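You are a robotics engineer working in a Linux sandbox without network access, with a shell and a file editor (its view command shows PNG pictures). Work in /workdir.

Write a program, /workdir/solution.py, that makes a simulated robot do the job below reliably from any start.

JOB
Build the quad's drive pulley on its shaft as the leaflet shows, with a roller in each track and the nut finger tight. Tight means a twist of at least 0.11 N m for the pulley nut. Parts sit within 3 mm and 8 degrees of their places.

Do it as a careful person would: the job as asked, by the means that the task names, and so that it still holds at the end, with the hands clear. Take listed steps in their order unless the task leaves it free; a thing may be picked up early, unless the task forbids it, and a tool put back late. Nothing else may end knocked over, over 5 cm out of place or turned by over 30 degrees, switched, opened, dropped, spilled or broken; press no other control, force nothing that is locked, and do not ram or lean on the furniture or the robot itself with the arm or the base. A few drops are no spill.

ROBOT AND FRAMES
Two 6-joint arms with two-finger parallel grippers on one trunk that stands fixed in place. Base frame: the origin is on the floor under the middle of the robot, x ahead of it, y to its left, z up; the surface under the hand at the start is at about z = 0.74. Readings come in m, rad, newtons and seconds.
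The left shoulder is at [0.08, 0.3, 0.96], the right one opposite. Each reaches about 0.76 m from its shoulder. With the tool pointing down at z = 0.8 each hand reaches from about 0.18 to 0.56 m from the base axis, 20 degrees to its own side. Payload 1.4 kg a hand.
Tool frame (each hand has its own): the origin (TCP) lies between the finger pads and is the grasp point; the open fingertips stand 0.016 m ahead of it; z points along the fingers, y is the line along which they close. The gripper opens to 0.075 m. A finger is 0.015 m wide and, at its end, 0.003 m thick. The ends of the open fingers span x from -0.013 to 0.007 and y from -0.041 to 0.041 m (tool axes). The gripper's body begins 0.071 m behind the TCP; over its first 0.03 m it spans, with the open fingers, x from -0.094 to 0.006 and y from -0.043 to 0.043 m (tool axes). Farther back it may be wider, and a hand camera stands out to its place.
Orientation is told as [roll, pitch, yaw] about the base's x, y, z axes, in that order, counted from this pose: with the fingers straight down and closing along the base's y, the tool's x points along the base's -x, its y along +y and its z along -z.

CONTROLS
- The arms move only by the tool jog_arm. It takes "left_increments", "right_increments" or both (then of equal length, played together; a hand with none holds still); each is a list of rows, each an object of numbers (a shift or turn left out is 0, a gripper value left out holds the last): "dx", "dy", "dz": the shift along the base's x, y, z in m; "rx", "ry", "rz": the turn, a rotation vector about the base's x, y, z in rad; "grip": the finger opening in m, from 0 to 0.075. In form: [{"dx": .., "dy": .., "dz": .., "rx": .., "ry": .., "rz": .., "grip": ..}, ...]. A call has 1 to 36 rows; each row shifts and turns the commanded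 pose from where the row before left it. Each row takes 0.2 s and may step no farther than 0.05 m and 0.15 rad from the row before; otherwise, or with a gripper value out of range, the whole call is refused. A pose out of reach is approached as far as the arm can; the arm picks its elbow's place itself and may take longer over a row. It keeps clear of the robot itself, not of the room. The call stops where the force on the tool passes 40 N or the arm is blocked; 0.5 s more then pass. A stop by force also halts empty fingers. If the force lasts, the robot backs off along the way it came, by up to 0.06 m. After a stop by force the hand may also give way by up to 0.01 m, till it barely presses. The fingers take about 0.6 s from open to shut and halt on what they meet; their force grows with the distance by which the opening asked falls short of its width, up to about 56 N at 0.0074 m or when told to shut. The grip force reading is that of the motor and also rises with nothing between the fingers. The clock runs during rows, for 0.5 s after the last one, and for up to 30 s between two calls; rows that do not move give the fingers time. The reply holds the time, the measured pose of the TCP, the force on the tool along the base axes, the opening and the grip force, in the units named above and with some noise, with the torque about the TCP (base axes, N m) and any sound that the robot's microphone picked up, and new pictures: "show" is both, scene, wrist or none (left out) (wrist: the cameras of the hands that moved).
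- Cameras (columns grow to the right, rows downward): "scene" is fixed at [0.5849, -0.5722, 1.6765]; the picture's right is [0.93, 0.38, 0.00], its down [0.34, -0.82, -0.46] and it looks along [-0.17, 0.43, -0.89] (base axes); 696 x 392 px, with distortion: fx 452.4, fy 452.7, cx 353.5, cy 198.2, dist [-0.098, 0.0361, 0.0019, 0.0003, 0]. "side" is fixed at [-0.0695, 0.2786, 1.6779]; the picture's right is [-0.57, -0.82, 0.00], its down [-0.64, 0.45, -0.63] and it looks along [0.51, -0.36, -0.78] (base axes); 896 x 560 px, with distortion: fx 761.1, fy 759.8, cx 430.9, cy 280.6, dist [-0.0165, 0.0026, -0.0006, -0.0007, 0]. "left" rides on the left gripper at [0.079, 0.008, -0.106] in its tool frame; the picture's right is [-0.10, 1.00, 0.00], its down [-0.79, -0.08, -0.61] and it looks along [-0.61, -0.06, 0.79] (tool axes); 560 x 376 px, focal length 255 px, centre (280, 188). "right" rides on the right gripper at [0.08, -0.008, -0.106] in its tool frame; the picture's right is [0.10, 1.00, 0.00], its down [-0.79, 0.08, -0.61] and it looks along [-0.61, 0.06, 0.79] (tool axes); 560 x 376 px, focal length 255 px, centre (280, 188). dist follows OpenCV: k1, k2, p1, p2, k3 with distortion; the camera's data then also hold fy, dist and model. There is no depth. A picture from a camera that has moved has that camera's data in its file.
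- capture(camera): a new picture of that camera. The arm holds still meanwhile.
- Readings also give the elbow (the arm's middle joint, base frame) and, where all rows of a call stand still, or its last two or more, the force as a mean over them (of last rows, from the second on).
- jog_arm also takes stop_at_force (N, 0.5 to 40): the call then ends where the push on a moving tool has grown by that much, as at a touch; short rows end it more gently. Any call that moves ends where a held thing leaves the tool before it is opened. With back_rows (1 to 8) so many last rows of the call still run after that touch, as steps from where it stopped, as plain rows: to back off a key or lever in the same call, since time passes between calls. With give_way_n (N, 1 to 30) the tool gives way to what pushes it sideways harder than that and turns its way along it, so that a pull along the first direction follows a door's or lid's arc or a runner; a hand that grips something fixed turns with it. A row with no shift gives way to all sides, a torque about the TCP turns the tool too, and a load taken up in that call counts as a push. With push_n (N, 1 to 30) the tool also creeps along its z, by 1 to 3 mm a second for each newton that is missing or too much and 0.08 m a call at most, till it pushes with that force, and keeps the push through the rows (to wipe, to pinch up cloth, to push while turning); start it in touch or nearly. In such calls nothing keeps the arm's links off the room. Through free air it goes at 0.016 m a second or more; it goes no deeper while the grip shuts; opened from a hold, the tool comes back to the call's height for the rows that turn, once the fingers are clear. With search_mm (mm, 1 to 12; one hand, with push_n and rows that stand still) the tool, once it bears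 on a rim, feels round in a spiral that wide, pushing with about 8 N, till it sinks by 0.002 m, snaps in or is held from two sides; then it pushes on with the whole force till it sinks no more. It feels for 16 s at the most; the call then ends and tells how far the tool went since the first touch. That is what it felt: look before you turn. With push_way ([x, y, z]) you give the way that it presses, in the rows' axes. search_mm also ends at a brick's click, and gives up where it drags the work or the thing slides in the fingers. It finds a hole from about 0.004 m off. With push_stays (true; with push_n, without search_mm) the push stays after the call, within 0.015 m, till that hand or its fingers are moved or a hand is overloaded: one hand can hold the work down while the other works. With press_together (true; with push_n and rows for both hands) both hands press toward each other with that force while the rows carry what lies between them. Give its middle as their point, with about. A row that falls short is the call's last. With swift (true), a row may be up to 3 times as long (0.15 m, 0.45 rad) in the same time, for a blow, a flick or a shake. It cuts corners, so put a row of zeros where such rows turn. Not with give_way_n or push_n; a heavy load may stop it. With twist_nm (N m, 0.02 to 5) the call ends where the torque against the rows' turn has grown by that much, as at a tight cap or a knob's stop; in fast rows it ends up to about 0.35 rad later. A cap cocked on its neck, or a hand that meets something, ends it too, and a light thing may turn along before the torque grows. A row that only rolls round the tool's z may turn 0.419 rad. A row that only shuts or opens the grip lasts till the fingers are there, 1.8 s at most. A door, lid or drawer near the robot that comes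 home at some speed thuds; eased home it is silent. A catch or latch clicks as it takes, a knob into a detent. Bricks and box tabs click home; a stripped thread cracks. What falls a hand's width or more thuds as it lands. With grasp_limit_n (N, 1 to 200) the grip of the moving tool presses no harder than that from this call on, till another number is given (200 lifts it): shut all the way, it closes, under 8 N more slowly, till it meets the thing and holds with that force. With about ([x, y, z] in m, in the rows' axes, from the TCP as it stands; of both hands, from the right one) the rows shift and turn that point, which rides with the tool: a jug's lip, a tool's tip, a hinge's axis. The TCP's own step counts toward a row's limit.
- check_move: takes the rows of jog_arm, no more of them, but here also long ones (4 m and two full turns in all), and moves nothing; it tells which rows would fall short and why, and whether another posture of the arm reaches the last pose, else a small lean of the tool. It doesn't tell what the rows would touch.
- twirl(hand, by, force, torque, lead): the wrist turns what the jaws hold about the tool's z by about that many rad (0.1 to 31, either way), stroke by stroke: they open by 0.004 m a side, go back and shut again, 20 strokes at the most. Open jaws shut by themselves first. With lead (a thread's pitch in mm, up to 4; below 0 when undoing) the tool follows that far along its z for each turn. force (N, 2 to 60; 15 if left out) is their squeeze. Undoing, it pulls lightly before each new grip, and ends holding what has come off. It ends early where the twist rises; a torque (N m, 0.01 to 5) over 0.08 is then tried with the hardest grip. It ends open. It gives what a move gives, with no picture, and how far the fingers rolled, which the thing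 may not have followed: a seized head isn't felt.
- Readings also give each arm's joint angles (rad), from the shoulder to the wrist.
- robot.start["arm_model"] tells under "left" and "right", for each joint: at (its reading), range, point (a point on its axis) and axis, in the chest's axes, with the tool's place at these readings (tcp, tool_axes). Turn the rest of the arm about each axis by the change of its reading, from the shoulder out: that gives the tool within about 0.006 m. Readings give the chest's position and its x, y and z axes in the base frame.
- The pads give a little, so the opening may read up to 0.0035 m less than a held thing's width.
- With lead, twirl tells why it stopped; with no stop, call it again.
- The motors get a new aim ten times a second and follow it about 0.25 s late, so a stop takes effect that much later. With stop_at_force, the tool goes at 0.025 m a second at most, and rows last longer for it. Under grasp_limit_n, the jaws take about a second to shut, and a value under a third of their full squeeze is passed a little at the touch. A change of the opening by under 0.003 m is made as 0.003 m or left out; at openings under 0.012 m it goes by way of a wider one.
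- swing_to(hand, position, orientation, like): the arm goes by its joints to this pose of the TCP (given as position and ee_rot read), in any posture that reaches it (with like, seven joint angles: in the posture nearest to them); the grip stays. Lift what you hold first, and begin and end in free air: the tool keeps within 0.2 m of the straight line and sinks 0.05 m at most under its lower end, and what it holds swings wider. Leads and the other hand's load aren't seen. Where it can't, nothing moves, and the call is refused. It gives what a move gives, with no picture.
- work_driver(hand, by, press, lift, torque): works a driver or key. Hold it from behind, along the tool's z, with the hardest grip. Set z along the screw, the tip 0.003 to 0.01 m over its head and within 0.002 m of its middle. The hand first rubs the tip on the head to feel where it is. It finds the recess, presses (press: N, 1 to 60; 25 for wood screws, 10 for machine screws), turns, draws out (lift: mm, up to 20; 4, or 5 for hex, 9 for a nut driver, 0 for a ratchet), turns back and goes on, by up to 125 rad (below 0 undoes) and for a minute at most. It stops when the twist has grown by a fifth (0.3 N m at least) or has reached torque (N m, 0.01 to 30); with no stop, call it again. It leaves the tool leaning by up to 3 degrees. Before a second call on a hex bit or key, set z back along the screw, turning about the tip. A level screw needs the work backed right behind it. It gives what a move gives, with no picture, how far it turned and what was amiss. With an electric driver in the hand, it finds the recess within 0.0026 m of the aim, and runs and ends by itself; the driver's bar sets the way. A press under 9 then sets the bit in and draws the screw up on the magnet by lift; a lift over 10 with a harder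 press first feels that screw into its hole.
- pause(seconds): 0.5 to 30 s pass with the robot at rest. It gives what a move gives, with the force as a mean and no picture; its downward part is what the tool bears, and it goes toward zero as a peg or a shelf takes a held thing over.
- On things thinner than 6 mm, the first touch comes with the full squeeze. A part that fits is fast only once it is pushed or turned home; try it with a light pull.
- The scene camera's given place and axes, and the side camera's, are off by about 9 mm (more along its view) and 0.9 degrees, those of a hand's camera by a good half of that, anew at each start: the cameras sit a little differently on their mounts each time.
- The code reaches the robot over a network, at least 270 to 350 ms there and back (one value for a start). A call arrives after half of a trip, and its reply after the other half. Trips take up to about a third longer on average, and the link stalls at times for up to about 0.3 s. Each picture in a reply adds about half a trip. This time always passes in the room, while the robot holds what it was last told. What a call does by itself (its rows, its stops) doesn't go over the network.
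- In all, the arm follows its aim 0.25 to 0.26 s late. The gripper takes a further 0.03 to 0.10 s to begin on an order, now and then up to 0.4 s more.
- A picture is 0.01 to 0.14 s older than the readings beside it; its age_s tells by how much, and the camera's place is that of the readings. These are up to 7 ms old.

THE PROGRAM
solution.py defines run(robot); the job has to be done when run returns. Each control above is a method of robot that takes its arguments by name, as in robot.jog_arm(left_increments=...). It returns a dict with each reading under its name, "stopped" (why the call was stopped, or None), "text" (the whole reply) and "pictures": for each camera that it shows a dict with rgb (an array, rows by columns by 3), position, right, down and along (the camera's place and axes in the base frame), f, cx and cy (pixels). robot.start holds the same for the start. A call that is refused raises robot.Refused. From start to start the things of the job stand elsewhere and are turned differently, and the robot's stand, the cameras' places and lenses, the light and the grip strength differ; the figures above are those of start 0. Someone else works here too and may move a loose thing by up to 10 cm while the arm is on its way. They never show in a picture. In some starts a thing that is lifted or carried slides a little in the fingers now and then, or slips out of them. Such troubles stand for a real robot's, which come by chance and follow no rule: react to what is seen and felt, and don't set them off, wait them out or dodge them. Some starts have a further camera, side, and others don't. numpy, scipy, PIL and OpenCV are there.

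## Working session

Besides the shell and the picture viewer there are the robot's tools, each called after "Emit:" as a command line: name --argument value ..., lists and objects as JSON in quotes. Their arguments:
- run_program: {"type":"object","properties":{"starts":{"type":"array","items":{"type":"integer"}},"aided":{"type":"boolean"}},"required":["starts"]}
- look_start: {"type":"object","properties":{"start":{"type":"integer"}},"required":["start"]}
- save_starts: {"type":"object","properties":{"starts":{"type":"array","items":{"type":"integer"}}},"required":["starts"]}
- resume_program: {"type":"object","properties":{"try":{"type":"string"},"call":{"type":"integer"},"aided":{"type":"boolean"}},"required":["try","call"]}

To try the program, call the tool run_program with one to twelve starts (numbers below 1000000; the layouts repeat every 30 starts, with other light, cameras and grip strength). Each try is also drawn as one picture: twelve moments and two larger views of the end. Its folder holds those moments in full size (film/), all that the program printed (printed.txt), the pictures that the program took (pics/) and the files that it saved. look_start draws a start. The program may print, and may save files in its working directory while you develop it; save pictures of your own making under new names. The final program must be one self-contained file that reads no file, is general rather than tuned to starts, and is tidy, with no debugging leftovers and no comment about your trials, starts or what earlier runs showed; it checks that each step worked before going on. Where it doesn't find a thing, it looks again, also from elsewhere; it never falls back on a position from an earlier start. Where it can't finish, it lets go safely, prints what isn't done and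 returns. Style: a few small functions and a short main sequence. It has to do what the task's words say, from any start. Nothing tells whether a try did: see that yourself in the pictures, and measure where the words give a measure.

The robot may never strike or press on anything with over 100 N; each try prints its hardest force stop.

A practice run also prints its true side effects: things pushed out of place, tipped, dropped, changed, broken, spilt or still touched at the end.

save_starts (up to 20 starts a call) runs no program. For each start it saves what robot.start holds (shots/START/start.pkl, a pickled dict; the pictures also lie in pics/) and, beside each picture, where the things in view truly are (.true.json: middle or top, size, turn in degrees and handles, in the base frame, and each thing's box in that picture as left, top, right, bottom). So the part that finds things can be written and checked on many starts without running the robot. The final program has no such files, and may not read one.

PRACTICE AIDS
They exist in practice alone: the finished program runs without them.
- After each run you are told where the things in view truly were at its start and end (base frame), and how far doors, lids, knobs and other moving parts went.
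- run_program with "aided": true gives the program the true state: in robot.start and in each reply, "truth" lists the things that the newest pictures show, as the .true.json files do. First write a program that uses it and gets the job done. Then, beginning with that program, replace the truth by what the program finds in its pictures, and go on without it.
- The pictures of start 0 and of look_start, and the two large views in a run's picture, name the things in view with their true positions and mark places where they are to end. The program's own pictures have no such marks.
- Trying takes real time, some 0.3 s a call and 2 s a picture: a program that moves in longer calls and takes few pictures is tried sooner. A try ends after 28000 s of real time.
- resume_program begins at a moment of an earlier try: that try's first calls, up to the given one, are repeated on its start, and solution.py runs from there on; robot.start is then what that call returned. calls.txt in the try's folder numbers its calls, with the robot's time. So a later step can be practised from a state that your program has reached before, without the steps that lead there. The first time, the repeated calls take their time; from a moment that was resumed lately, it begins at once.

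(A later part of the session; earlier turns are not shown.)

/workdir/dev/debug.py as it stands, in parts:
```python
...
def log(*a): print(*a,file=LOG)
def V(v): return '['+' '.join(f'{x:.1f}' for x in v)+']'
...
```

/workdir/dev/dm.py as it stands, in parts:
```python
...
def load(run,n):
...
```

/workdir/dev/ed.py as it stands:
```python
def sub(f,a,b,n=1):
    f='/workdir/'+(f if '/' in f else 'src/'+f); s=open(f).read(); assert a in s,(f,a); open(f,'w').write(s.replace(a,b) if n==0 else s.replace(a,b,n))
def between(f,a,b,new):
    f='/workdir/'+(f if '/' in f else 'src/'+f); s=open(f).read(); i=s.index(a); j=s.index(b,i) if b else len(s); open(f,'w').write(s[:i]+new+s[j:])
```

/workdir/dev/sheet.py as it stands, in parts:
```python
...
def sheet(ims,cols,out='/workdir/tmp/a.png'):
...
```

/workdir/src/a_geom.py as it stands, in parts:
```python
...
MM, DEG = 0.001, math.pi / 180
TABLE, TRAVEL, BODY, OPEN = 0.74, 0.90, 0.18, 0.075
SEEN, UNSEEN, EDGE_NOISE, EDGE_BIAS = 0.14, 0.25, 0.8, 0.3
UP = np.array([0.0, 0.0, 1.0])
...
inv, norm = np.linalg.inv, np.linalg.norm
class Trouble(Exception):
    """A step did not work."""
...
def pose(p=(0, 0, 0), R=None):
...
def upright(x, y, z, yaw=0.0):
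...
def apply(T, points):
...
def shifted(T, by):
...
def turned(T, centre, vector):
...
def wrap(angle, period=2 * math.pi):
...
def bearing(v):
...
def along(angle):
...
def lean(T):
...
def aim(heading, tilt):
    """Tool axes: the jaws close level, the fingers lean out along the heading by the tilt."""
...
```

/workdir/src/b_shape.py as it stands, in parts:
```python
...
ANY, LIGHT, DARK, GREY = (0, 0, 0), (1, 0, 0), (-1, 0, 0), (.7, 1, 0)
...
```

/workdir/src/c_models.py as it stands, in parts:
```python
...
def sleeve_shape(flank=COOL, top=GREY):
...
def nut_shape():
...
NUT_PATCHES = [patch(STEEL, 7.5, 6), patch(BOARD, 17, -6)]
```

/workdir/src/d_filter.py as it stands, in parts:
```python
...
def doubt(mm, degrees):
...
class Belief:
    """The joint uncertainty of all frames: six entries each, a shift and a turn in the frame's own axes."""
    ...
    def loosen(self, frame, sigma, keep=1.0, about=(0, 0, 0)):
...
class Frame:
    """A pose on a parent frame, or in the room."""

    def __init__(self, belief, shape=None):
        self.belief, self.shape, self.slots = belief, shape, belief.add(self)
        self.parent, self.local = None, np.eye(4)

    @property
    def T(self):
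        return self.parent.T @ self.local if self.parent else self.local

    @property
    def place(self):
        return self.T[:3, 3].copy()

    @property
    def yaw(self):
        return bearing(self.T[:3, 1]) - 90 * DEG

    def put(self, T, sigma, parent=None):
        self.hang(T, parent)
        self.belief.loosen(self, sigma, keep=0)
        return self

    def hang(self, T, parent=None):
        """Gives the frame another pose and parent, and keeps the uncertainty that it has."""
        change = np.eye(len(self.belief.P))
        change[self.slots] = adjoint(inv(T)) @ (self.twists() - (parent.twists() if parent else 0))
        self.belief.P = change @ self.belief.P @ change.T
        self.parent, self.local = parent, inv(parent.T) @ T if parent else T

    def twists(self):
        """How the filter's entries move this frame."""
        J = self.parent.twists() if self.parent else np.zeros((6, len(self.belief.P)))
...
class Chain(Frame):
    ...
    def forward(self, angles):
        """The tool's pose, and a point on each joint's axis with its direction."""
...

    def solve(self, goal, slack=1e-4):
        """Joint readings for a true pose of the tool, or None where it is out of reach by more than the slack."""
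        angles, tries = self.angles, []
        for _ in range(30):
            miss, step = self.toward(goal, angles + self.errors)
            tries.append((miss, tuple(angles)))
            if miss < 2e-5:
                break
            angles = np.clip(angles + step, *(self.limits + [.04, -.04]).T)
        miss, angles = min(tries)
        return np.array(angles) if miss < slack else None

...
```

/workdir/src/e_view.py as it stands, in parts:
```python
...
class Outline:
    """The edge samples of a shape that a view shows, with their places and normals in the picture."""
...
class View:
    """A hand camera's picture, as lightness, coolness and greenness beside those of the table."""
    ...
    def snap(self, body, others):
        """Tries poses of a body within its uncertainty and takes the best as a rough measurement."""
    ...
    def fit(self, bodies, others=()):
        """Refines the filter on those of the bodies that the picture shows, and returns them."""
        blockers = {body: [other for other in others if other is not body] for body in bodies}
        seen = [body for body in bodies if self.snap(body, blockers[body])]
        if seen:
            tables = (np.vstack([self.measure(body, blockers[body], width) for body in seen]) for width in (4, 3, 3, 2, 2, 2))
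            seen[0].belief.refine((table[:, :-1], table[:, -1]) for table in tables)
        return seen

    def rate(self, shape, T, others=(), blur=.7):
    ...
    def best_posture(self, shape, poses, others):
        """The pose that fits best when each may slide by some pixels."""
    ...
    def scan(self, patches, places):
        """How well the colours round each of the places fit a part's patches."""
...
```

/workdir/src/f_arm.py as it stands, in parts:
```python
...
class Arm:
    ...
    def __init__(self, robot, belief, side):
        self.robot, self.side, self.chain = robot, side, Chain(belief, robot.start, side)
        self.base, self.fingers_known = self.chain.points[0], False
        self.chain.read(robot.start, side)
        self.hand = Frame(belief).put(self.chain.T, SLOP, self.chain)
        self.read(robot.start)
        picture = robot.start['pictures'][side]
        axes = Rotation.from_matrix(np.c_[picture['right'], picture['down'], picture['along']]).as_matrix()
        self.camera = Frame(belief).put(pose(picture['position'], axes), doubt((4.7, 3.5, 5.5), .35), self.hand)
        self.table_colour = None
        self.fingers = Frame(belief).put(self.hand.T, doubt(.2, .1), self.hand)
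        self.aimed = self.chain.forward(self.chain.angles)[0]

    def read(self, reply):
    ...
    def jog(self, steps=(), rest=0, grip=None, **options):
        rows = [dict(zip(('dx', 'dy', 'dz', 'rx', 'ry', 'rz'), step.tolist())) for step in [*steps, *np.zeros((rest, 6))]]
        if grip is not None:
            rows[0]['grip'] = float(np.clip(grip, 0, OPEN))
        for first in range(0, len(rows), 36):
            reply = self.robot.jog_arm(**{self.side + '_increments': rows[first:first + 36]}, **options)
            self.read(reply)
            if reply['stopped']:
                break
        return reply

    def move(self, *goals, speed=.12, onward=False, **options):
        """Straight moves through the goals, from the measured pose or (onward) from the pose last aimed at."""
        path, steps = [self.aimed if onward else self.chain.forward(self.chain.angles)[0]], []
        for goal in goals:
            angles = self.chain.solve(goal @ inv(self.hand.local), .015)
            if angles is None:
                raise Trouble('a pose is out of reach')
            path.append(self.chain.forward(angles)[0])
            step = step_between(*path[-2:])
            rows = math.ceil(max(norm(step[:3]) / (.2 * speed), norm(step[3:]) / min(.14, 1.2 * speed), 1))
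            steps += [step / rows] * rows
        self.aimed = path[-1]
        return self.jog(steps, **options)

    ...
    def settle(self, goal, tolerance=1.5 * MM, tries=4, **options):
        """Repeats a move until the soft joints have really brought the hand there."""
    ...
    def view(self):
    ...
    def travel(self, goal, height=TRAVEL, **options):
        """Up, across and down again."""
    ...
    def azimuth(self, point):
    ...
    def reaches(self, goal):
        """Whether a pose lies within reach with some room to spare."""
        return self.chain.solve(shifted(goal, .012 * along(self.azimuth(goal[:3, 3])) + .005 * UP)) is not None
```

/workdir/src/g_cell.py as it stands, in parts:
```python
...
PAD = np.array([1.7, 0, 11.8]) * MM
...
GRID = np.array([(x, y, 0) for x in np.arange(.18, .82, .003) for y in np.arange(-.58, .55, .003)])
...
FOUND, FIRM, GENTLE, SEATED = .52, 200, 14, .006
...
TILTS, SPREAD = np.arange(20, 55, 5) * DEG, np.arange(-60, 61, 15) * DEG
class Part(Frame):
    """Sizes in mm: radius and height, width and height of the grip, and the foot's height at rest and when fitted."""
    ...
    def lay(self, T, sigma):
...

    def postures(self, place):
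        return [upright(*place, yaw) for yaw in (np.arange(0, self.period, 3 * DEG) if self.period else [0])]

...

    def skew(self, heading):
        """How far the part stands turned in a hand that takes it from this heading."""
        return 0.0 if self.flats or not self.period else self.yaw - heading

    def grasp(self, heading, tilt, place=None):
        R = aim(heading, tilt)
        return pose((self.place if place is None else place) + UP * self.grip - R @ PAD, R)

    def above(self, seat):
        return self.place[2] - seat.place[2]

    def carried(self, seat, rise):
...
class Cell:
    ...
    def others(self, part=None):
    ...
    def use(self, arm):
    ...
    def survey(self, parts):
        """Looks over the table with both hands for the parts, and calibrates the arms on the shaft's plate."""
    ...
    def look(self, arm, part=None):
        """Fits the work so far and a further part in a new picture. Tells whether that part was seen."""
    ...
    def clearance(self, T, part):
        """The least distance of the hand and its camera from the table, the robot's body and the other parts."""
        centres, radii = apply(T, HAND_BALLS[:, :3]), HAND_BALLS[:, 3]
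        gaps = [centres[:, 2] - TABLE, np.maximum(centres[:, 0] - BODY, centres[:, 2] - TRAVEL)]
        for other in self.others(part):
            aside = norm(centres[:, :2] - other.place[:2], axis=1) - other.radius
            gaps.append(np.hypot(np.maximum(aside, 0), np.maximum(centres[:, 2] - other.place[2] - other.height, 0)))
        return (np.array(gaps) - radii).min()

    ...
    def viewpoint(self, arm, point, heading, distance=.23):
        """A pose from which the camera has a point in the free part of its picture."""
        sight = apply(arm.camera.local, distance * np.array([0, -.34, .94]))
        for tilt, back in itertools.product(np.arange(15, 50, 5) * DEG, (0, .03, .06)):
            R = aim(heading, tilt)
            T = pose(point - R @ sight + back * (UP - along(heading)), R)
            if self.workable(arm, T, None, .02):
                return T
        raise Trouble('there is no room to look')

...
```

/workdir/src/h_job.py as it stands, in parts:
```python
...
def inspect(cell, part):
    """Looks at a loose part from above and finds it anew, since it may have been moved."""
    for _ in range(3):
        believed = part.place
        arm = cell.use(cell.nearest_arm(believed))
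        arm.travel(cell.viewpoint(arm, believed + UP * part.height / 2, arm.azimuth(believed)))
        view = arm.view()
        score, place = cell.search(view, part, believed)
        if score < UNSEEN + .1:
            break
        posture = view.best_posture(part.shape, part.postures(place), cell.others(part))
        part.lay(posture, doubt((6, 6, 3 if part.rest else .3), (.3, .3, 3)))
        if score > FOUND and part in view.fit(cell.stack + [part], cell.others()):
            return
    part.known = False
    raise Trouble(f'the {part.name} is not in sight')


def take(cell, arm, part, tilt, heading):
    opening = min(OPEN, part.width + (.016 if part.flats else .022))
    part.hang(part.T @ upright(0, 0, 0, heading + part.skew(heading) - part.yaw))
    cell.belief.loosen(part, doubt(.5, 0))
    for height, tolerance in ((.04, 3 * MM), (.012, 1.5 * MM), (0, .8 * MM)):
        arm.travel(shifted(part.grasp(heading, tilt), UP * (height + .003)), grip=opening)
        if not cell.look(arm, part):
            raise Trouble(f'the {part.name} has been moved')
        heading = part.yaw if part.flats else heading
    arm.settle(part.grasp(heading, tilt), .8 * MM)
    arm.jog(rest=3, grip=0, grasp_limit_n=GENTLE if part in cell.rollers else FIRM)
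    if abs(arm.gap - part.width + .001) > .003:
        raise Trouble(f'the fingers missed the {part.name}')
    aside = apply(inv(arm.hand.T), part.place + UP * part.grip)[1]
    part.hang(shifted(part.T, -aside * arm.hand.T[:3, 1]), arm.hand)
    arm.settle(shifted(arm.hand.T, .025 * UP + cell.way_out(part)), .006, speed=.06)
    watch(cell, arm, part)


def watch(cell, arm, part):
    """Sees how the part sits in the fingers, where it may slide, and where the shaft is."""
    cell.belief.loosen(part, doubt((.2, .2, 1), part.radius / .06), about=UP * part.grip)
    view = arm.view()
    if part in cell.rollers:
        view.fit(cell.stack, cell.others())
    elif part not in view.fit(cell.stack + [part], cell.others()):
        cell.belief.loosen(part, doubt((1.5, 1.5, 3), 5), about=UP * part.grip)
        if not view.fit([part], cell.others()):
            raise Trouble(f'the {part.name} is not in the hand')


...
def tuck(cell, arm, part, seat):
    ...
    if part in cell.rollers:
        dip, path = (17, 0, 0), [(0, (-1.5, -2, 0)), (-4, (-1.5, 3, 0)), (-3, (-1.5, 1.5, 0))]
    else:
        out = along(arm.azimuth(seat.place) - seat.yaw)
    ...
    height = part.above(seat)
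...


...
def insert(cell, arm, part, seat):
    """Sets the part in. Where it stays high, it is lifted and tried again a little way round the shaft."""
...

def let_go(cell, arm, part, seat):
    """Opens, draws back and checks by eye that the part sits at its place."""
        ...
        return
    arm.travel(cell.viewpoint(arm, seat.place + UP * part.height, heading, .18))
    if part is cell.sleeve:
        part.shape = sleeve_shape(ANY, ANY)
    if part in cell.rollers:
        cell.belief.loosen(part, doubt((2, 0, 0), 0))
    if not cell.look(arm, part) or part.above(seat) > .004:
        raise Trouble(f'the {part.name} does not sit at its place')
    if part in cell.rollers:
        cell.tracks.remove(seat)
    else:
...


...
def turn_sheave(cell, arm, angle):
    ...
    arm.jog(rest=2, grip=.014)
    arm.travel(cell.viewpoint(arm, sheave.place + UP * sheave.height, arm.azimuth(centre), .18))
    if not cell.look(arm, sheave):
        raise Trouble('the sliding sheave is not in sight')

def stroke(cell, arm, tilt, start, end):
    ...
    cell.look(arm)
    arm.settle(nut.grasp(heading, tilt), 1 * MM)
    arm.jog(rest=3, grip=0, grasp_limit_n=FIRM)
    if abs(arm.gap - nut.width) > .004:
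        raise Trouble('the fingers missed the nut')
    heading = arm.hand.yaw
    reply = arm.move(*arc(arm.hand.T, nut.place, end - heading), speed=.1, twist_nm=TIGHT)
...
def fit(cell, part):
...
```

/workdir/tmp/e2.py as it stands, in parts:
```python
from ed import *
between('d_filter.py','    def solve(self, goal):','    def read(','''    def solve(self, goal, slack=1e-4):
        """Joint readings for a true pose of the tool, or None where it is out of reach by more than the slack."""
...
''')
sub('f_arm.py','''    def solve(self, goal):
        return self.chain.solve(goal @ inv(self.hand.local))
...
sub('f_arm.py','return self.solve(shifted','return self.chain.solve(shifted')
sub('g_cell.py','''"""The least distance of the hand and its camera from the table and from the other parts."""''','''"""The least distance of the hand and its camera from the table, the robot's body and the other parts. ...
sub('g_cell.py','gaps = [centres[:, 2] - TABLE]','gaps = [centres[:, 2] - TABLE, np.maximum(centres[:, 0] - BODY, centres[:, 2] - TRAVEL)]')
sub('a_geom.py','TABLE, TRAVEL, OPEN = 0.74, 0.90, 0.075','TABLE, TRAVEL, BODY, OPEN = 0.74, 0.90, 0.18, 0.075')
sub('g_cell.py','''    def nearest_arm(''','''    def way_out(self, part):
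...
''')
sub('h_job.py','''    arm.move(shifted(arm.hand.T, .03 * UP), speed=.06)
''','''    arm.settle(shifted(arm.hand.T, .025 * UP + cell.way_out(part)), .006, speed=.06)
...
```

View /workdir/tmp/a.png

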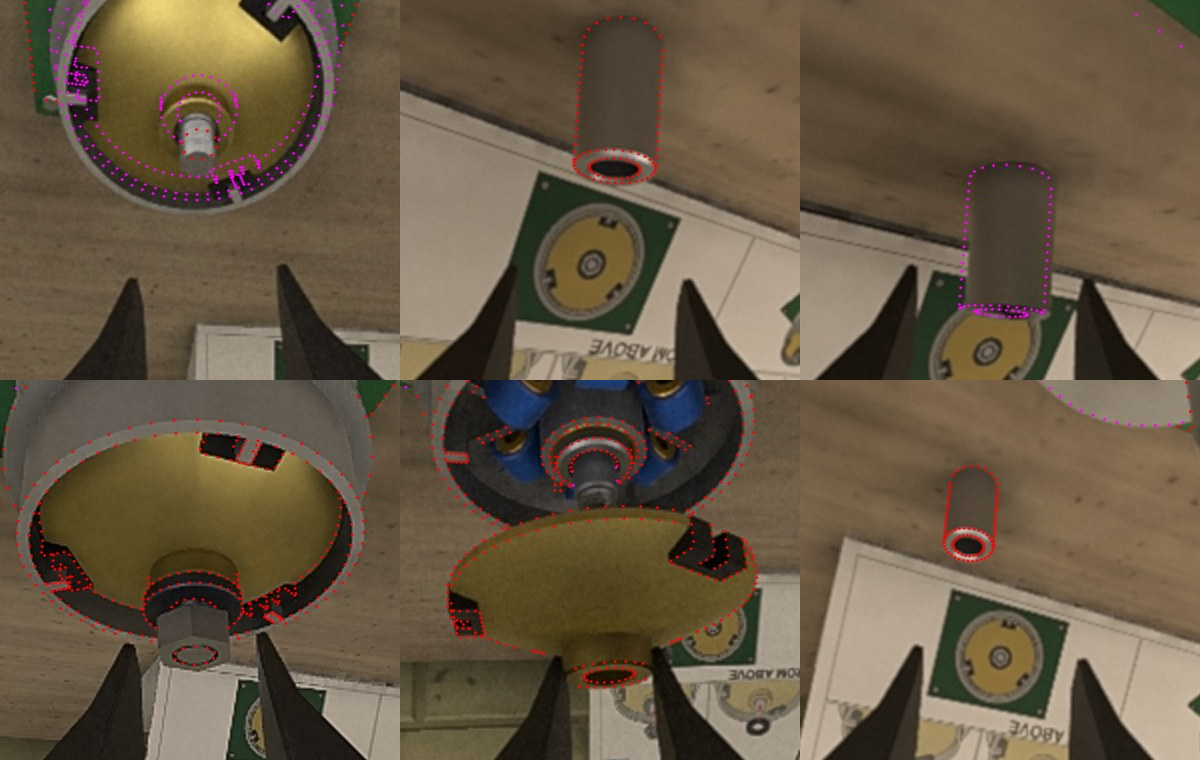

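```bash
cd /workdir && cat > tmp/e3.py <<'E'
from ed import *
sub('d_filter.py','def solve(self, goal, slack=1e-4):','def solve(self, goal, angles, slack=1e-4):')
sub('d_filter.py','angles, tries = self.angles, []','tries = []')
sub('f_arm.py','''        path, steps = [self.aimed if onward else self.chain.forward(self.chain.angles)[0]], []
''','''        angles = self.chain.angles
        path, steps = [self.aimed if onward else self.chain.forward(angles)[0]], []
''')
sub('f_arm.py','self.chain.solve(goal @ inv(self.hand.local), .015)','self.chain.solve(goal @ inv(self.hand.local), angles, .015)')
between('f_arm.py','        return self.chain.solve(shifted',None,'''        farther = shifted(goal, .012 * along(self.azimuth(goal[:3, 3])) + .005 * UP)
        return self.chain.solve(farther, self.home) is not None
''')
sub('f_arm.py','''        self.hand = Frame(belief)''','''        self.home = self.chain.angles
        self.hand = Frame(belief)''')
sub('f_arm.py','tries=4','tries=6')
sub('f_arm.py','''            if reply['stopped']:
                break
''','''            if reply['stopped']:
                self.aimed = self.chain.forward(self.chain.angles)[0]
                break
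''')
sub('e_view.py','''        seen = [body for body in bodies if self.snap(body, blockers[body])]
''','''        plainest = sorted(bodies, key=lambda body: -Outline(self, body.shape, body.T, blockers[body]).count)
        seen = [body for body in plainest if self.snap(body, blockers[body])]
''')
sub('g_cell.py','centres[:, 2] - TRAVEL)]','centres[:, 2] - BODY_TOP)]')
sub('a_geom.py','TABLE, TRAVEL, BODY, OPEN = 0.74, 0.90, 0.18, 0.075','TABLE, TRAVEL, OPEN, BODY, BODY_TOP = 0.74, 0.90, 0.075, 0.18, 0.88')
sub('g_cell.py','''        for tilt, back in itertools.product(np.arange(15, 50, 5) * DEG, (0, .03, .06)):
            R = aim(heading, tilt)
            T = pose(point - R @ sight + back * (UP - along(heading)), R)
''','''        for turn, tilt, back in itertools.product((0, -.6, .6), (15, 20, 25, 30, 35, 40, 45, 5), (0, .03, .06)):
            R = aim(heading + turn, tilt * DEG)
            T = pose(point - R @ sight + back * (UP - along(heading + turn)), R)
''')
sub('h_job.py','''        if not cell.look(arm, part):
            raise Trouble(f'the {part.name} has been moved')''','''        if not cell.look(arm, part) and height > .02:
            raise Trouble(f'the {part.name} has been moved')''')
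sub('h_job.py','''        dip, path = (17, 0, 0), [(0, (-1.5, -2, 0)), (-4, (-1.5, 3, 0)), (-3, (-1.5, 1.5, 0))]
''','''        side = math.copysign(1, wrap(seat.yaw - arm.azimuth(seat.place)))
        dip, path = (17 * side, 0, 0), [(turn * side, (-1.5, y * side, 0)) for turn, y in ((0, -2), (-4, 3), (-3, 1.5))]
''')
between('h_job.py','    arm.travel(cell.viewpoint(arm, seat.place + UP * part.height, heading, .18))','    if part in cell.rollers:\n        cell.tracks','''    if part is cell.sleeve:
        part.shape = sleeve_shape(ANY, ANY)
    if part in cell.rollers:
        cell.belief.loosen(part, doubt((2, 0, 0), 0))
    if not behold(cell, arm, part, heading) or part.above(seat) > .004:
        raise Trouble(f'the {part.name} does not sit at its place')
''')
sub('h_job.py','def let_go','''def behold(cell, arm, part, heading):
    """Looks for a part on the shaft, from other sides too if need be."""
    for turn in (0, -.5, .5):
        arm.travel(cell.viewpoint(arm, part.place + UP * part.height, heading + turn, .18))
        if cell.look(arm, part):
            return True
        cell.belief.loosen(arm.hand, doubt(3, .6))
    return False


def let_go''')
sub('h_job.py','''    arm.travel(cell.viewpoint(arm, sheave.place + UP * sheave.height, arm.azimuth(centre), .18))
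    if not cell.look(arm, sheave):
''','''    if not behold(cell, arm, sheave, arm.azimuth(centre)):
''')
sub('h_job.py','''    arm.settle(nut.grasp(heading, tilt), 1 * MM)
    arm.jog(rest=3, grip=0, grasp_limit_n=FIRM)
    if abs(arm.gap - nut.width) > .004:
        raise Trouble('the fingers missed the nut')
''','''    for rise in (.001, .003, -.002):
        arm.settle(shifted(nut.grasp(heading, tilt), UP * rise), 1 * MM)
        arm.jog(rest=3, grip=0, grasp_limit_n=FIRM)
        if abs(arm.gap - nut.width) < .004:
            break
        arm.jog(rest=2, grip=.033)
    else:
        raise Trouble('the fingers missed the nut')
''')
E
PYTHONPATH=dev python tmp/e3.py; cat > tmp/x.py <<'E'
def run(robot):
    c=Cell(robot); arm=c.arms[0]; c.use(arm)
    c.survey([c.washer,c.nut]); log('NUT',V(c.nut.place*1000),c.nut.known,'WASHER',V(c.washer.place*1000))
    p=c.washer.place+[0,-.04,0]
    for k,(h,d) in enumerate(((0,.23),(0,.16),(-1.2,.17),(1.2,.17))):
        arm.travel(c.viewpoint(arm,p,arm.azimuth(p)+h,d),grip=.035); v=arm.view(); v.fit([c.shaft,c.washer],c.others())
        t=[t for t in DBG['truth'] if 'nut' in t['name']]
        pickle.dump(dict(png=cv2.imencode('.png',DBG['rgb'])[1],cam=v.camera.T,f=v.focal,c=v.centre,free=np.packbits(v.free),table=arm.table_colour,T=c.washer.T,truth=DBG['truth']),open(f'nut{k}.pkl','wb'))
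    log(t)
E
dev/mk tmp/x.py; cat dev/dm.py | head -30; python - <<'E'
import json,glob
for s in (2,3,9,12,20,21,24):
    for f in glob.glob(f'/workdir/shots/{s}/pics/*scene*.true.json'):
        d=json.load(open(f)); d=d if isinstance(d,list) else d.get('things',d)
        w=[o for o in d if 'washer' in o['name']][0]['centre']
        print(s,[(round((o['centre'][0]-w[0])*1000),round((o['centre'][1]-w[1])*1000),o['centre'][2],o['yaw'],o['tilt'],o['foot_top_z']) for o in d if 'nut' in o['name']])
E
```

```text
1254 solution.py
"""dm.py RUN crop cols scale n... : overlay + refit of the dumped part with the present model"""
import sys,glob,pickle,types
exec(''.join(open(f).read() for f in sorted(glob.glob('/workdir/src/*.py'))))
sys.path.insert(0,'/workdir/dev'); import sheet
np.set_printoptions(suppress=True,precision=1,linewidth=200)
SH={'shaft':shaft_shape,'finned sheave':finned_shape,'sleeve':sleeve_shape,'sliding sheave':sliding_shape,'ramp plate':ramp_shape,'roller':roller_shape,'washer':washer_shape,'nut':nut_shape}
def load(run,n):
    d=pickle.load(open(glob.glob(f'/workdir/runs/{run}*')[0]+f'/d{int(n):03d}.pkl','rb')); B=Belief()
    rgb=cv2.imdecode(d['png'],1); arm=types.SimpleNamespace(camera=Frame(B).put(d['cam'],doubt(0,0)),table_colour=d['table'],fingers_known=False)
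    free=np.unpackbits(d['free'])[:376*560].reshape(376,560)
    er=cv2.erode; cv2.erode=lambda *a,**k: free
    v=View(dict(f=d['f'],cx=d['c'][0]+.5,cy=d['c'][1]+.5,rgb=rgb),arm); cv2.erode=er
    bodies=[]
    for name,T in d['all']: b=Frame(B,SH[name]()).put(T,doubt(0,0)); b.name=name; bodies.append(b)
    return d,rgb,v,B,bodies
def draw(v,rgb,bs,others,crop,sc):
    im=cv2.resize(np.ascontiguousarray(rgb[crop[1]:crop[3],crop[0]:crop[2],::-1]),None,fx=sc,fy=sc,interpolation=cv2.INTER_CUBIC); im=cv2.convertScaleAbs(im,alpha=1.4)
    for b in bs:
        for p in Outline(v,b.shape,b.T,[o for o in others if o is not b]).uv: cv2.circle(im,tuple((((p-crop[:2]+.5)*sc-.5)*16).astype(int)),15,(0,0,255),-1,cv2.LINE_AA,4)
    return im
if __name__=='__main__':
    run,crop,cols,sc,name=sys.argv[1],eval(sys.argv[2]),int(sys.argv[3]),float(sys.argv[4]),sys.argv[5]; ims=[]
    for n in sys.argv[6:]:
        d,rgb,v,B,bodies=load(run,n); c=[b for b in bodies if name in b.name]; b=min(c,key=lambda b:norm(b.place-d['cam'][:3,3]-.12*d['cam'][:3,2])); T=b.T; oth=[o for o in bodies if o is not b]
        r0=v.rate(b.shape,T,oth); B.loosen(b,doubt(1,1)); ok=v.fit([b],bodies)
        st=step_between(T,b.T)/doubt(1,1); h=bearing(d['cam'][:3,2]); R=rot(-UP*h)
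        print(n,d['who'],f'{r0:.2f} -> {v.rate(b.shape,b.T,oth):.2f}',bool(ok),'fwd/left/up',R@st[:3],'deg',R@st[3:]); ims.append(draw(v,rgb,[b],bodies,crop,sc))
    sheet.sheet(ims,cols)
2 [(-5, -38, 0.757, -90.0, 26, [0.748, 0.765])]
3 [(6, -39, 0.757, -87.0, 25, [0.747, 0.766])]
9 [(-1, -40, 0.757, -88.0, 30, [0.748, 0.766])]
12 [(2, -41, 0.757, -96.0, 30, [0.748, 0.766])]
20 [(1, -40, 0.757, -102.0, 30, [0.748, 0.766])]
21 [(0, -39, 0.757, -92.0, 28, [0.748, 0.765])]
24 [(-8, -38, 0.756, -93.0, 22, [0.748, 0.765])]
```

Emit:
run_program --starts '[2,9,20,24]' --aided true

```text
start 2: the program ran to its end; ended at 57 s after 33 calls; force stops 0; side effects: none; picture: runs/037_start2/film.png
truly, at the start (base frame, m): finned sheave middle [0.639, -0.136, 0.755], turned -179.0 degrees; pulley sleeve middle [0.497, 0.347, 0.76], turned 107.0 degrees; sliding sheave middle [0.554, 0.189, 0.759], turned 57.0 degrees; roller weight middle [0.455, -0.131, 0.757], turned 0.0 degrees; roller weight middle [0.455, -0.175, 0.757], turned 0.0 degrees; roller weight middle [0.455, -0.219, 0.757], turned 0.0 degrees; roller weight middle [0.499, -0.131, 0.757], turned 0.0 degrees; roller weight middle [0.499, -0.175, 0.757], turned 0.0 degrees; roller weight middle [0.499, -0.219, 0.757], turned 0.0 degrees; ramp plate middle [0.33, 0.007, 0.752], turned 114.0 degrees; pulley washer middle [0.468, -0.297, 0.758], turned -90.0 degrees; pulley nut middle [0.463, -0.335, 0.757], turned -90.0 degrees
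truly, at the end (base frame, m): finned sheave middle [0.639, -0.136, 0.755], turned -179.0 degrees; pulley sleeve middle [0.497, 0.347, 0.76], turned 107.0 degrees; sliding sheave middle [0.554, 0.189, 0.759], turned 57.0 degrees; roller weight middle [0.455, -0.131, 0.757], turned 0.0 degrees; roller weight middle [0.455, -0.175, 0.757], turned 0.0 degrees; roller weight middle [0.455, -0.219, 0.757], turned 0.0 degrees; roller weight middle [0.499, -0.131, 0.757], turned 0.0 degrees; roller weight middle [0.499, -0.175, 0.757], turned 0.0 degrees; roller weight middle [0.499, -0.219, 0.757], turned 0.0 degrees; ramp plate middle [0.33, 0.007, 0.752], turned 114.0 degrees; pulley washer middle [0.468, -0.297, 0.758], turned -90.0 degrees; pulley nut middle [0.463, -0.335, 0.757], turned -90.0 degrees; pulley leaflet middle [0.76, 0.276, 0.873], turned -95.0 degrees

start 9: the program ran to its end; ended at 56 s after 33 calls; force stops 0; side effects: none; picture: runs/037_start9/film.png
truly, at the start (base frame, m): finned sheave middle [0.531, 0.203, 0.755], turned -110.0 degrees; pulley sleeve middle [0.473, 0.388, 0.76], turned 88.0 degrees; sliding sheave middle [0.638, 0.053, 0.759], turned 5.0 degrees; roller weight middle [0.455, -0.131, 0.757], turned 0.0 degrees; roller weight middle [0.455, -0.175, 0.757], turned 0.0 degrees; roller weight middle [0.455, -0.219, 0.757], turned 0.0 degrees; roller weight middle [0.499, -0.131, 0.757], turned 0.0 degrees; roller weight middle [0.499, -0.175, 0.757], turned 0.0 degrees; roller weight middle [0.499, -0.219, 0.757], turned 0.0 degrees; ramp plate middle [0.628, -0.134, 0.752], turned -102.0 degrees; pulley washer middle [0.468, -0.297, 0.758], turned -90.0 degrees; pulley nut middle [0.467, -0.337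, 0.757], turned -88.0 degrees
truly, at the end (base frame, m): finned sheave middle [0.531, 0.203, 0.755], turned -110.0 degrees; pulley sleeve middle [0.473, 0.388, 0.76], turned 88.0 degrees; sliding sheave middle [0.638, 0.053, 0.759], turned 5.0 degrees; roller weight middle [0.455, -0.131, 0.757], turned 0.0 degrees; roller weight middle [0.455, -0.175, 0.757], turned 0.0 degrees; roller weight middle [0.455, -0.219, 0.757], turned 0.0 degrees; roller weight middle [0.499, -0.131, 0.757], turned 0.0 degrees; roller weight middle [0.499, -0.175, 0.757], turned 0.0 degrees; roller weight middle [0.499, -0.219, 0.757], turned 0.0 degrees; ramp plate middle [0.628, -0.134, 0.752], turned -102.0 degrees; pulley washer middle [0.468, -0.297, 0.758], turned -90.0 degrees; pulley nut middle [0.467, -0.337, 0.757], turned -88.0 degrees; pulley leaflet middle [0.841, 0.191, 0.873], turned -86.0 degrees

start 20: the program ran to its end; ended at 59 s after 33 calls; force stops 0; side effects: none; picture: runs/037_start20/film.png
truly, at the start (base frame, m): finned sheave middle [0.374, 0.155, 0.755], turned -116.0 degrees; pulley sleeve middle [0.545, 0.179, 0.76], turned -122.0 degrees; sliding sheave middle [0.491, 0.406, 0.759], turned -146.0 degrees; roller weight middle [0.505, -0.081, 0.757], turned 0.0 degrees; roller weight middle [0.505, -0.125, 0.757], turned 0.0 degrees; roller weight middle [0.505, -0.169, 0.757], turned 0.0 degrees; roller weight middle [0.549, -0.081, 0.757], turned 0.0 degrees; roller weight middle [0.549, -0.125, 0.757], turned 0.0 degrees; roller weight middle [0.549, -0.169, 0.757], turned 0.0 degrees; ramp plate middle [0.397, -0.002, 0.752], turned -12.0 degrees; pulley washer middle [0.518, -0.247, 0.758], turned -90.0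 degrees; pulley nut middle [0.519, -0.287, 0.757], turned -102.0 degrees
truly, at the end (base frame, m): finned sheave middle [0.374, 0.155, 0.755], turned -116.0 degrees; pulley sleeve middle [0.545, 0.179, 0.76], turned -122.0 degrees; sliding sheave middle [0.491, 0.406, 0.759], turned -146.0 degrees; roller weight middle [0.505, -0.081, 0.757], turned 0.0 degrees; roller weight middle [0.505, -0.125, 0.757], turned 0.0 degrees; roller weight middle [0.505, -0.169, 0.757], turned 0.0 degrees; roller weight middle [0.549, -0.081, 0.757], turned 0.0 degrees; roller weight middle [0.549, -0.125, 0.757], turned 0.0 degrees; roller weight middle [0.549, -0.169, 0.757], turned 0.0 degrees; ramp plate middle [0.397, -0.002, 0.752], turned -12.0 degrees; pulley washer middle [0.518, -0.247, 0.758], turned -90.0 degrees; pulley nut middle [0.519, -0.287, 0.757], turned -102.0 degrees; pulley leaflet middle [0.839, 0.209, 0.873], turned -95.0 degrees

start 24: the program ran to its end; ended at 55 s after 33 calls; force stops 0; side effects: none; picture: runs/037_start24/film.png
truly, at the start (base frame, m): finned sheave middle [0.491, 0.257, 0.755], turned -94.0 degrees; pulley sleeve middle [0.397, 0.066, 0.76], turned 150.0 degrees; sliding sheave middle [0.461, 0.404, 0.759], turned -84.0 degrees; roller weight middle [0.455, -0.031, 0.757], turned 0.0 degrees; roller weight middle [0.455, -0.075, 0.757], turned 0.0 degrees; roller weight middle [0.455, -0.119, 0.757], turned 0.0 degrees; roller weight middle [0.499, -0.031, 0.757], turned 0.0 degrees; roller weight middle [0.499, -0.075, 0.757], turned 0.0 degrees; roller weight middle [0.499, -0.119, 0.757], turned 0.0 degrees; ramp plate middle [0.603, -0.143, 0.752], turned 74.0 degrees; pulley washer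 middle [0.468, -0.197, 0.758], turned -90.0 degrees; pulley nut middle [0.46, -0.235, 0.756], turned -93.0 degrees
truly, at the end (base frame, m): finned sheave middle [0.491, 0.257, 0.755], turned -94.0 degrees; pulley sleeve middle [0.397, 0.066, 0.76], turned 150.0 degrees; sliding sheave middle [0.461, 0.404, 0.759], turned -84.0 degrees; roller weight middle [0.455, -0.031, 0.757], turned 0.0 degrees; roller weight middle [0.455, -0.075, 0.757], turned 0.0 degrees; roller weight middle [0.455, -0.119, 0.757], turned 0.0 degrees; roller weight middle [0.499, -0.031, 0.757], turned 0.0 degrees; roller weight middle [0.499, -0.075, 0.757], turned 0.0 degrees; roller weight middle [0.499, -0.119, 0.757], turned 0.0 degrees; ramp plate middle [0.603, -0.143, 0.752], turned 74.0 degrees; pulley washer middle [0.468, -0.197, 0.758], turned -90.0 degrees; pulley nut middle [0.46, -0.235, 0.756], turned -93.0 degrees; pulley leaflet middle [0.756, 0.343, 0.873], turned -90.0 degrees
```

```bash
cd /workdir && grep -h NUT runs/037*/log.txt; python - <<'E'
import cv2,sys,pickle,numpy as np
sys.path.insert(0,'dev'); import sheet
ims=[]
for s in (2,9,24):
    for k in range(4):
        d=pickle.load(open(f'runs/037_start{s}/nut{k}.pkl','rb')); im=cv2.imdecode(d['png'],1)[...,::-1]
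        p=d['T'][:3,3]+[0,-.04,0]; l=np.linalg.inv(d['cam'])@np.r_[p,1]; u,v=(d['f']*l[:2]/l[2]+d['c']).astype(int); r=int(d['f']*.036/l[2])
        ims.append(cv2.convertScaleAbs(cv2.resize(im[v-r:v+r,u-r:u+r],(300,300),interpolation=cv2.INTER_CUBIC),alpha=1.3))
sheet.sheet(ims,4)
E
```

```text
NUT [468.0 -340.0 756.0] True WASHER [471.0 -304.0 756.0]
NUT [513.0 -289.0 756.0] True WASHER [519.0 -250.0 756.0]
NUT [450.0 -235.0 756.0] True WASHER [471.0 -202.0 756.0]
NUT [456.0 -331.0 756.0] True WASHER [462.0 -295.0 756.0]
```

View /workdir/tmp/a.png

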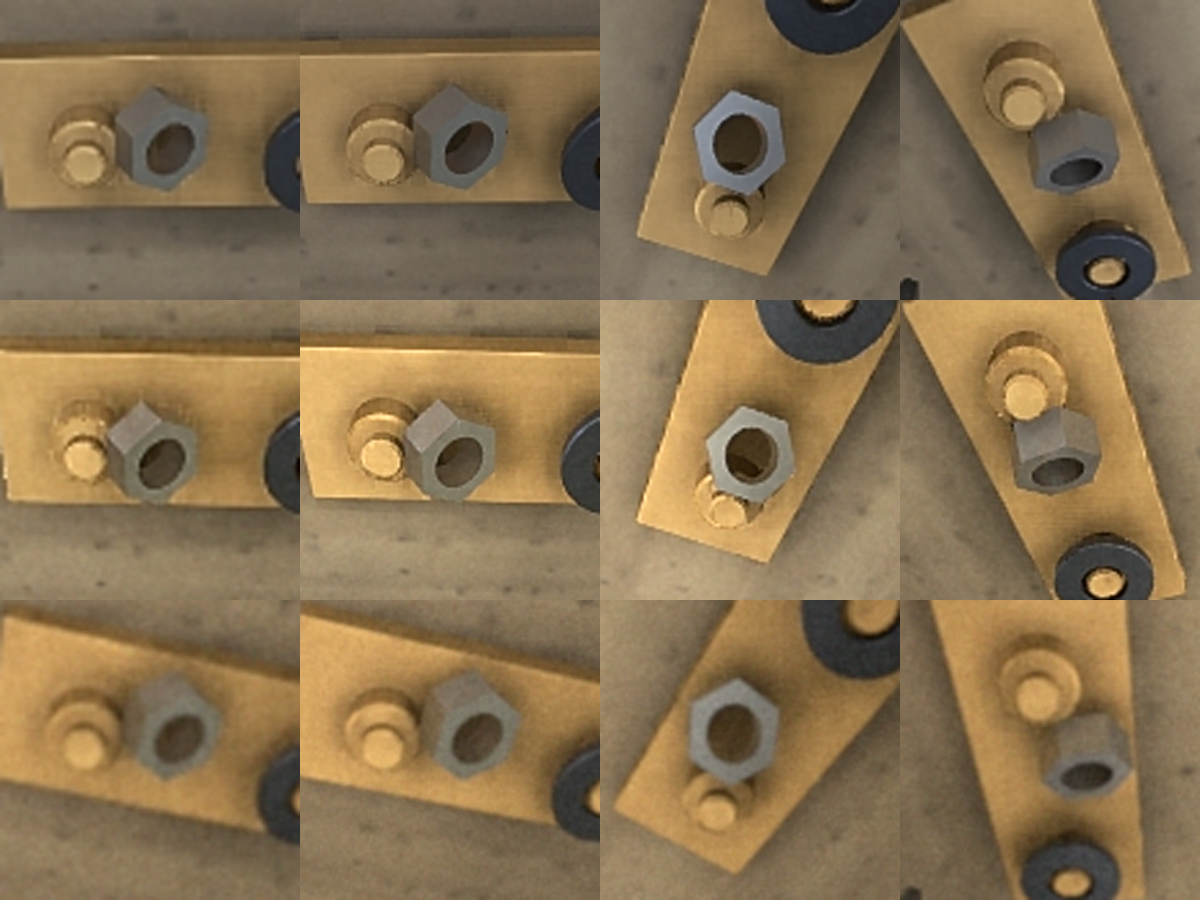

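```bash
cd /workdir && cat > tmp/e4.py <<'E'
from ed import *
between('g_cell.py','    def postures(self, place):','    def skew(','''    @property
    def yaw(self):
        T = self.T
        return math.atan2(T[1, 0] - T[0, 1], T[0, 0] + T[1, 1])

    def postures(self, place):
        """The ways in which the part may lie at a place. A nut that has come off its post leans on it."""
        level = [upright(*place, yaw) for yaw in (np.arange(0, self.period, 3 * DEG) if self.period else [0])]
        axes = [T[:3, :3] @ along(a * DEG) for T in level for a in range(0, 360, 60)] if self.name == 'nut' else []
        return level + [shifted(turned(level[k // 6], place + .005 * UP, 27 * DEG * axis), -.004 * UP) for k, axis in enumerate(axes)]

    def headings(self, azimuth):
        """The headings from which a hand can take this part, with no finger on the side that it leans on."""
        if not self.flats:
            return azimuth + SPREAD
        offsets = wrap(self.yaw + np.arange(0, 6.28, self.period) - azimuth)
        return [a for a in azimuth + offsets[abs(offsets) < 100 * DEG] if abs(self.T[:3, 2] @ along(a + 90 * DEG)) < .32]

''')
between('g_cell.py','    def grasp(','    def above(','''    def grasp(self, heading, tilt, place=None):
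        """The hand's pose that holds the part as it lies, or upright at the given place."""
        foot = self.T @ upright(0, 0, 0, -self.yaw) if place is None else pose(place)
        R = aim(heading, tilt)
        return foot @ pose(UP * self.grip - R @ PAD, R)

''')
sub('h_job.py',"part.lay(posture, doubt((6, 6, 3 if part.rest else .3), (.3, .3, 3)))","""tipped = 6 if lean(posture) > .1 else .3
        part.lay(posture, doubt((6, 6, 3 if part.rest else .3), (tipped, tipped, 3)))""")
E
PYTHONPATH=dev python tmp/e4.py; cat > tmp/n.py <<'E'
import sys,glob,pickle,types,time
exec(''.join(open(f).read() for f in sorted(glob.glob('/workdir/src/*.py'))))
sys.path.insert(0,'/workdir/dev'); import sheet
np.set_printoptions(suppress=True,precision=1,linewidth=200)
def view(d):
    B=Belief(); rgb=cv2.imdecode(d['png'],1); arm=types.SimpleNamespace(camera=Frame(B).put(d['cam'],doubt(.3,.05)),table_colour=d['table'],fingers_known=False)
    free=np.unpackbits(d['free'])[:376*560].reshape(376,560); er=cv2.erode; cv2.erode=lambda *a,**k: free
    v=View(dict(f=d['f'],cx=d['c'][0]+.5,cy=d['c'][1]+.5,rgb=rgb),arm); cv2.erode=er; return v,B,rgb
ims=[]
for s in (2,9,20,24):
    for k in range(4):
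        d=pickle.load(open(f'runs/037_start{s}/nut{k}.pkl','rb')); v,B,rgb=view(d)
        nut=Part(B,'nut',nut_shape(),NUT_PATCHES,(11,10),(19,6.5),16,106,60,True)
        places=GRID+UP*(TABLE+.016); places=places[norm(places[:,:2]-d['T'][:2,3],axis=1)<.1]; places=places[norm(places[:,:2]-d['T'][:2,3],axis=1)>.013]; sc=v.scan(nut.patches,places); p=places[sc.argmax()]
        t0=time.time(); T=v.best_posture(nut.shape,nut.postures(p),[]); tp=6 if lean(T)>.1 else .3
        nut.lay(T,doubt((6,6,3),(tp,tp,3))); ok=v.fit([nut]); t={o['name']:o for o in d['truth']}; n=t['pulley nut']
        err=(apply(nut.T,UP*.005)-apply(d['T'],UP*.002)-np.subtract(n['centre'],t['pulley washer']['centre']))*1000
        print(s,k,f'{sc.max():.2f} {v.rate(nut.shape,nut.T):.2f} lean {lean(nut.T)/DEG:.0f}/{n["tilt"]} dir {bearing(nut.T[:3,2])/DEG:.0f} yaw {wrap(nut.yaw,60*DEG)/DEG:.0f}/{n["yaw"]+90} err',err,f'{time.time()-t0:.1f}s')
E
python tmp/n.py
```

```text
2 0 0.63 0.46 lean 25/26 dir 99 yaw 3/0.0 err [ 1.  -0.5 -0.7] 0.3s
2 1 0.60 0.48 lean 25/26 dir 100 yaw 2/0.0 err [ 0.4 -0.7  0.9] 0.3s
2 2 0.34 0.11 lean 27/26 dir -111 yaw -21/0.0 err [33.1 -5.2 -4.1] 0.3s
2 3 0.50 0.39 lean 26/26 dir 93 yaw 1/0.0 err [ 1.  -0.4 -0.5] 0.3s
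9 0 0.64 0.41 lean 29/30 dir 97 yaw 2/2.0 err [-0.7 -0.4  2.2] 0.3s
9 1 0.62 0.42 lean 29/30 dir 97 yaw 2/2.0 err [-0.2 -0.2  1.4] 0.3s
9 2 0.41 0.01 lean 27/30 dir -117 yaw -27/2.0 err [26.2 12.3  0.3] 0.3s
9 3 0.55 0.31 lean 27/30 dir 95 yaw 2/2.0 err [ 0.7  0.2 -0. ] 0.3s
20 0 0.65 0.42 lean 30/30 dir 83 yaw -11/-12.0 err [ 0.6 -0.5 -0.2] 0.3s
20 1 0.59 0.42 lean 29/30 dir 86 yaw -12/-12.0 err [ 0.4 -0.6  0.3] 0.3s
20 2 0.55 0.49 lean 30/30 dir 82 yaw -12/-12.0 err [0.1 0.1 0.6] 0.3s
20 3 0.48 0.27 lean 25/30 dir 77 yaw -11/-12.0 err [ 0.9  1.3 -0.9] 0.3s
24 0 0.56 0.44 lean 23/22 dir 102 yaw -3/-3.0 err [-0.4 -0.5  2.1] 0.3s
24 1 0.49 0.52 lean 23/22 dir 104 yaw -2/-3.0 err [ 0.  -0.5  2. ] 0.3s
24 2 0.34 0.14 lean 32/22 dir 95 yaw 1/-3.0 err [  3.7 -46.    1. ] 0.3s
24 3 0.41 0.39 lean 21/22 dir 98 yaw -1/-3.0 err [0.7 0.5 0. ] 0.3s
```

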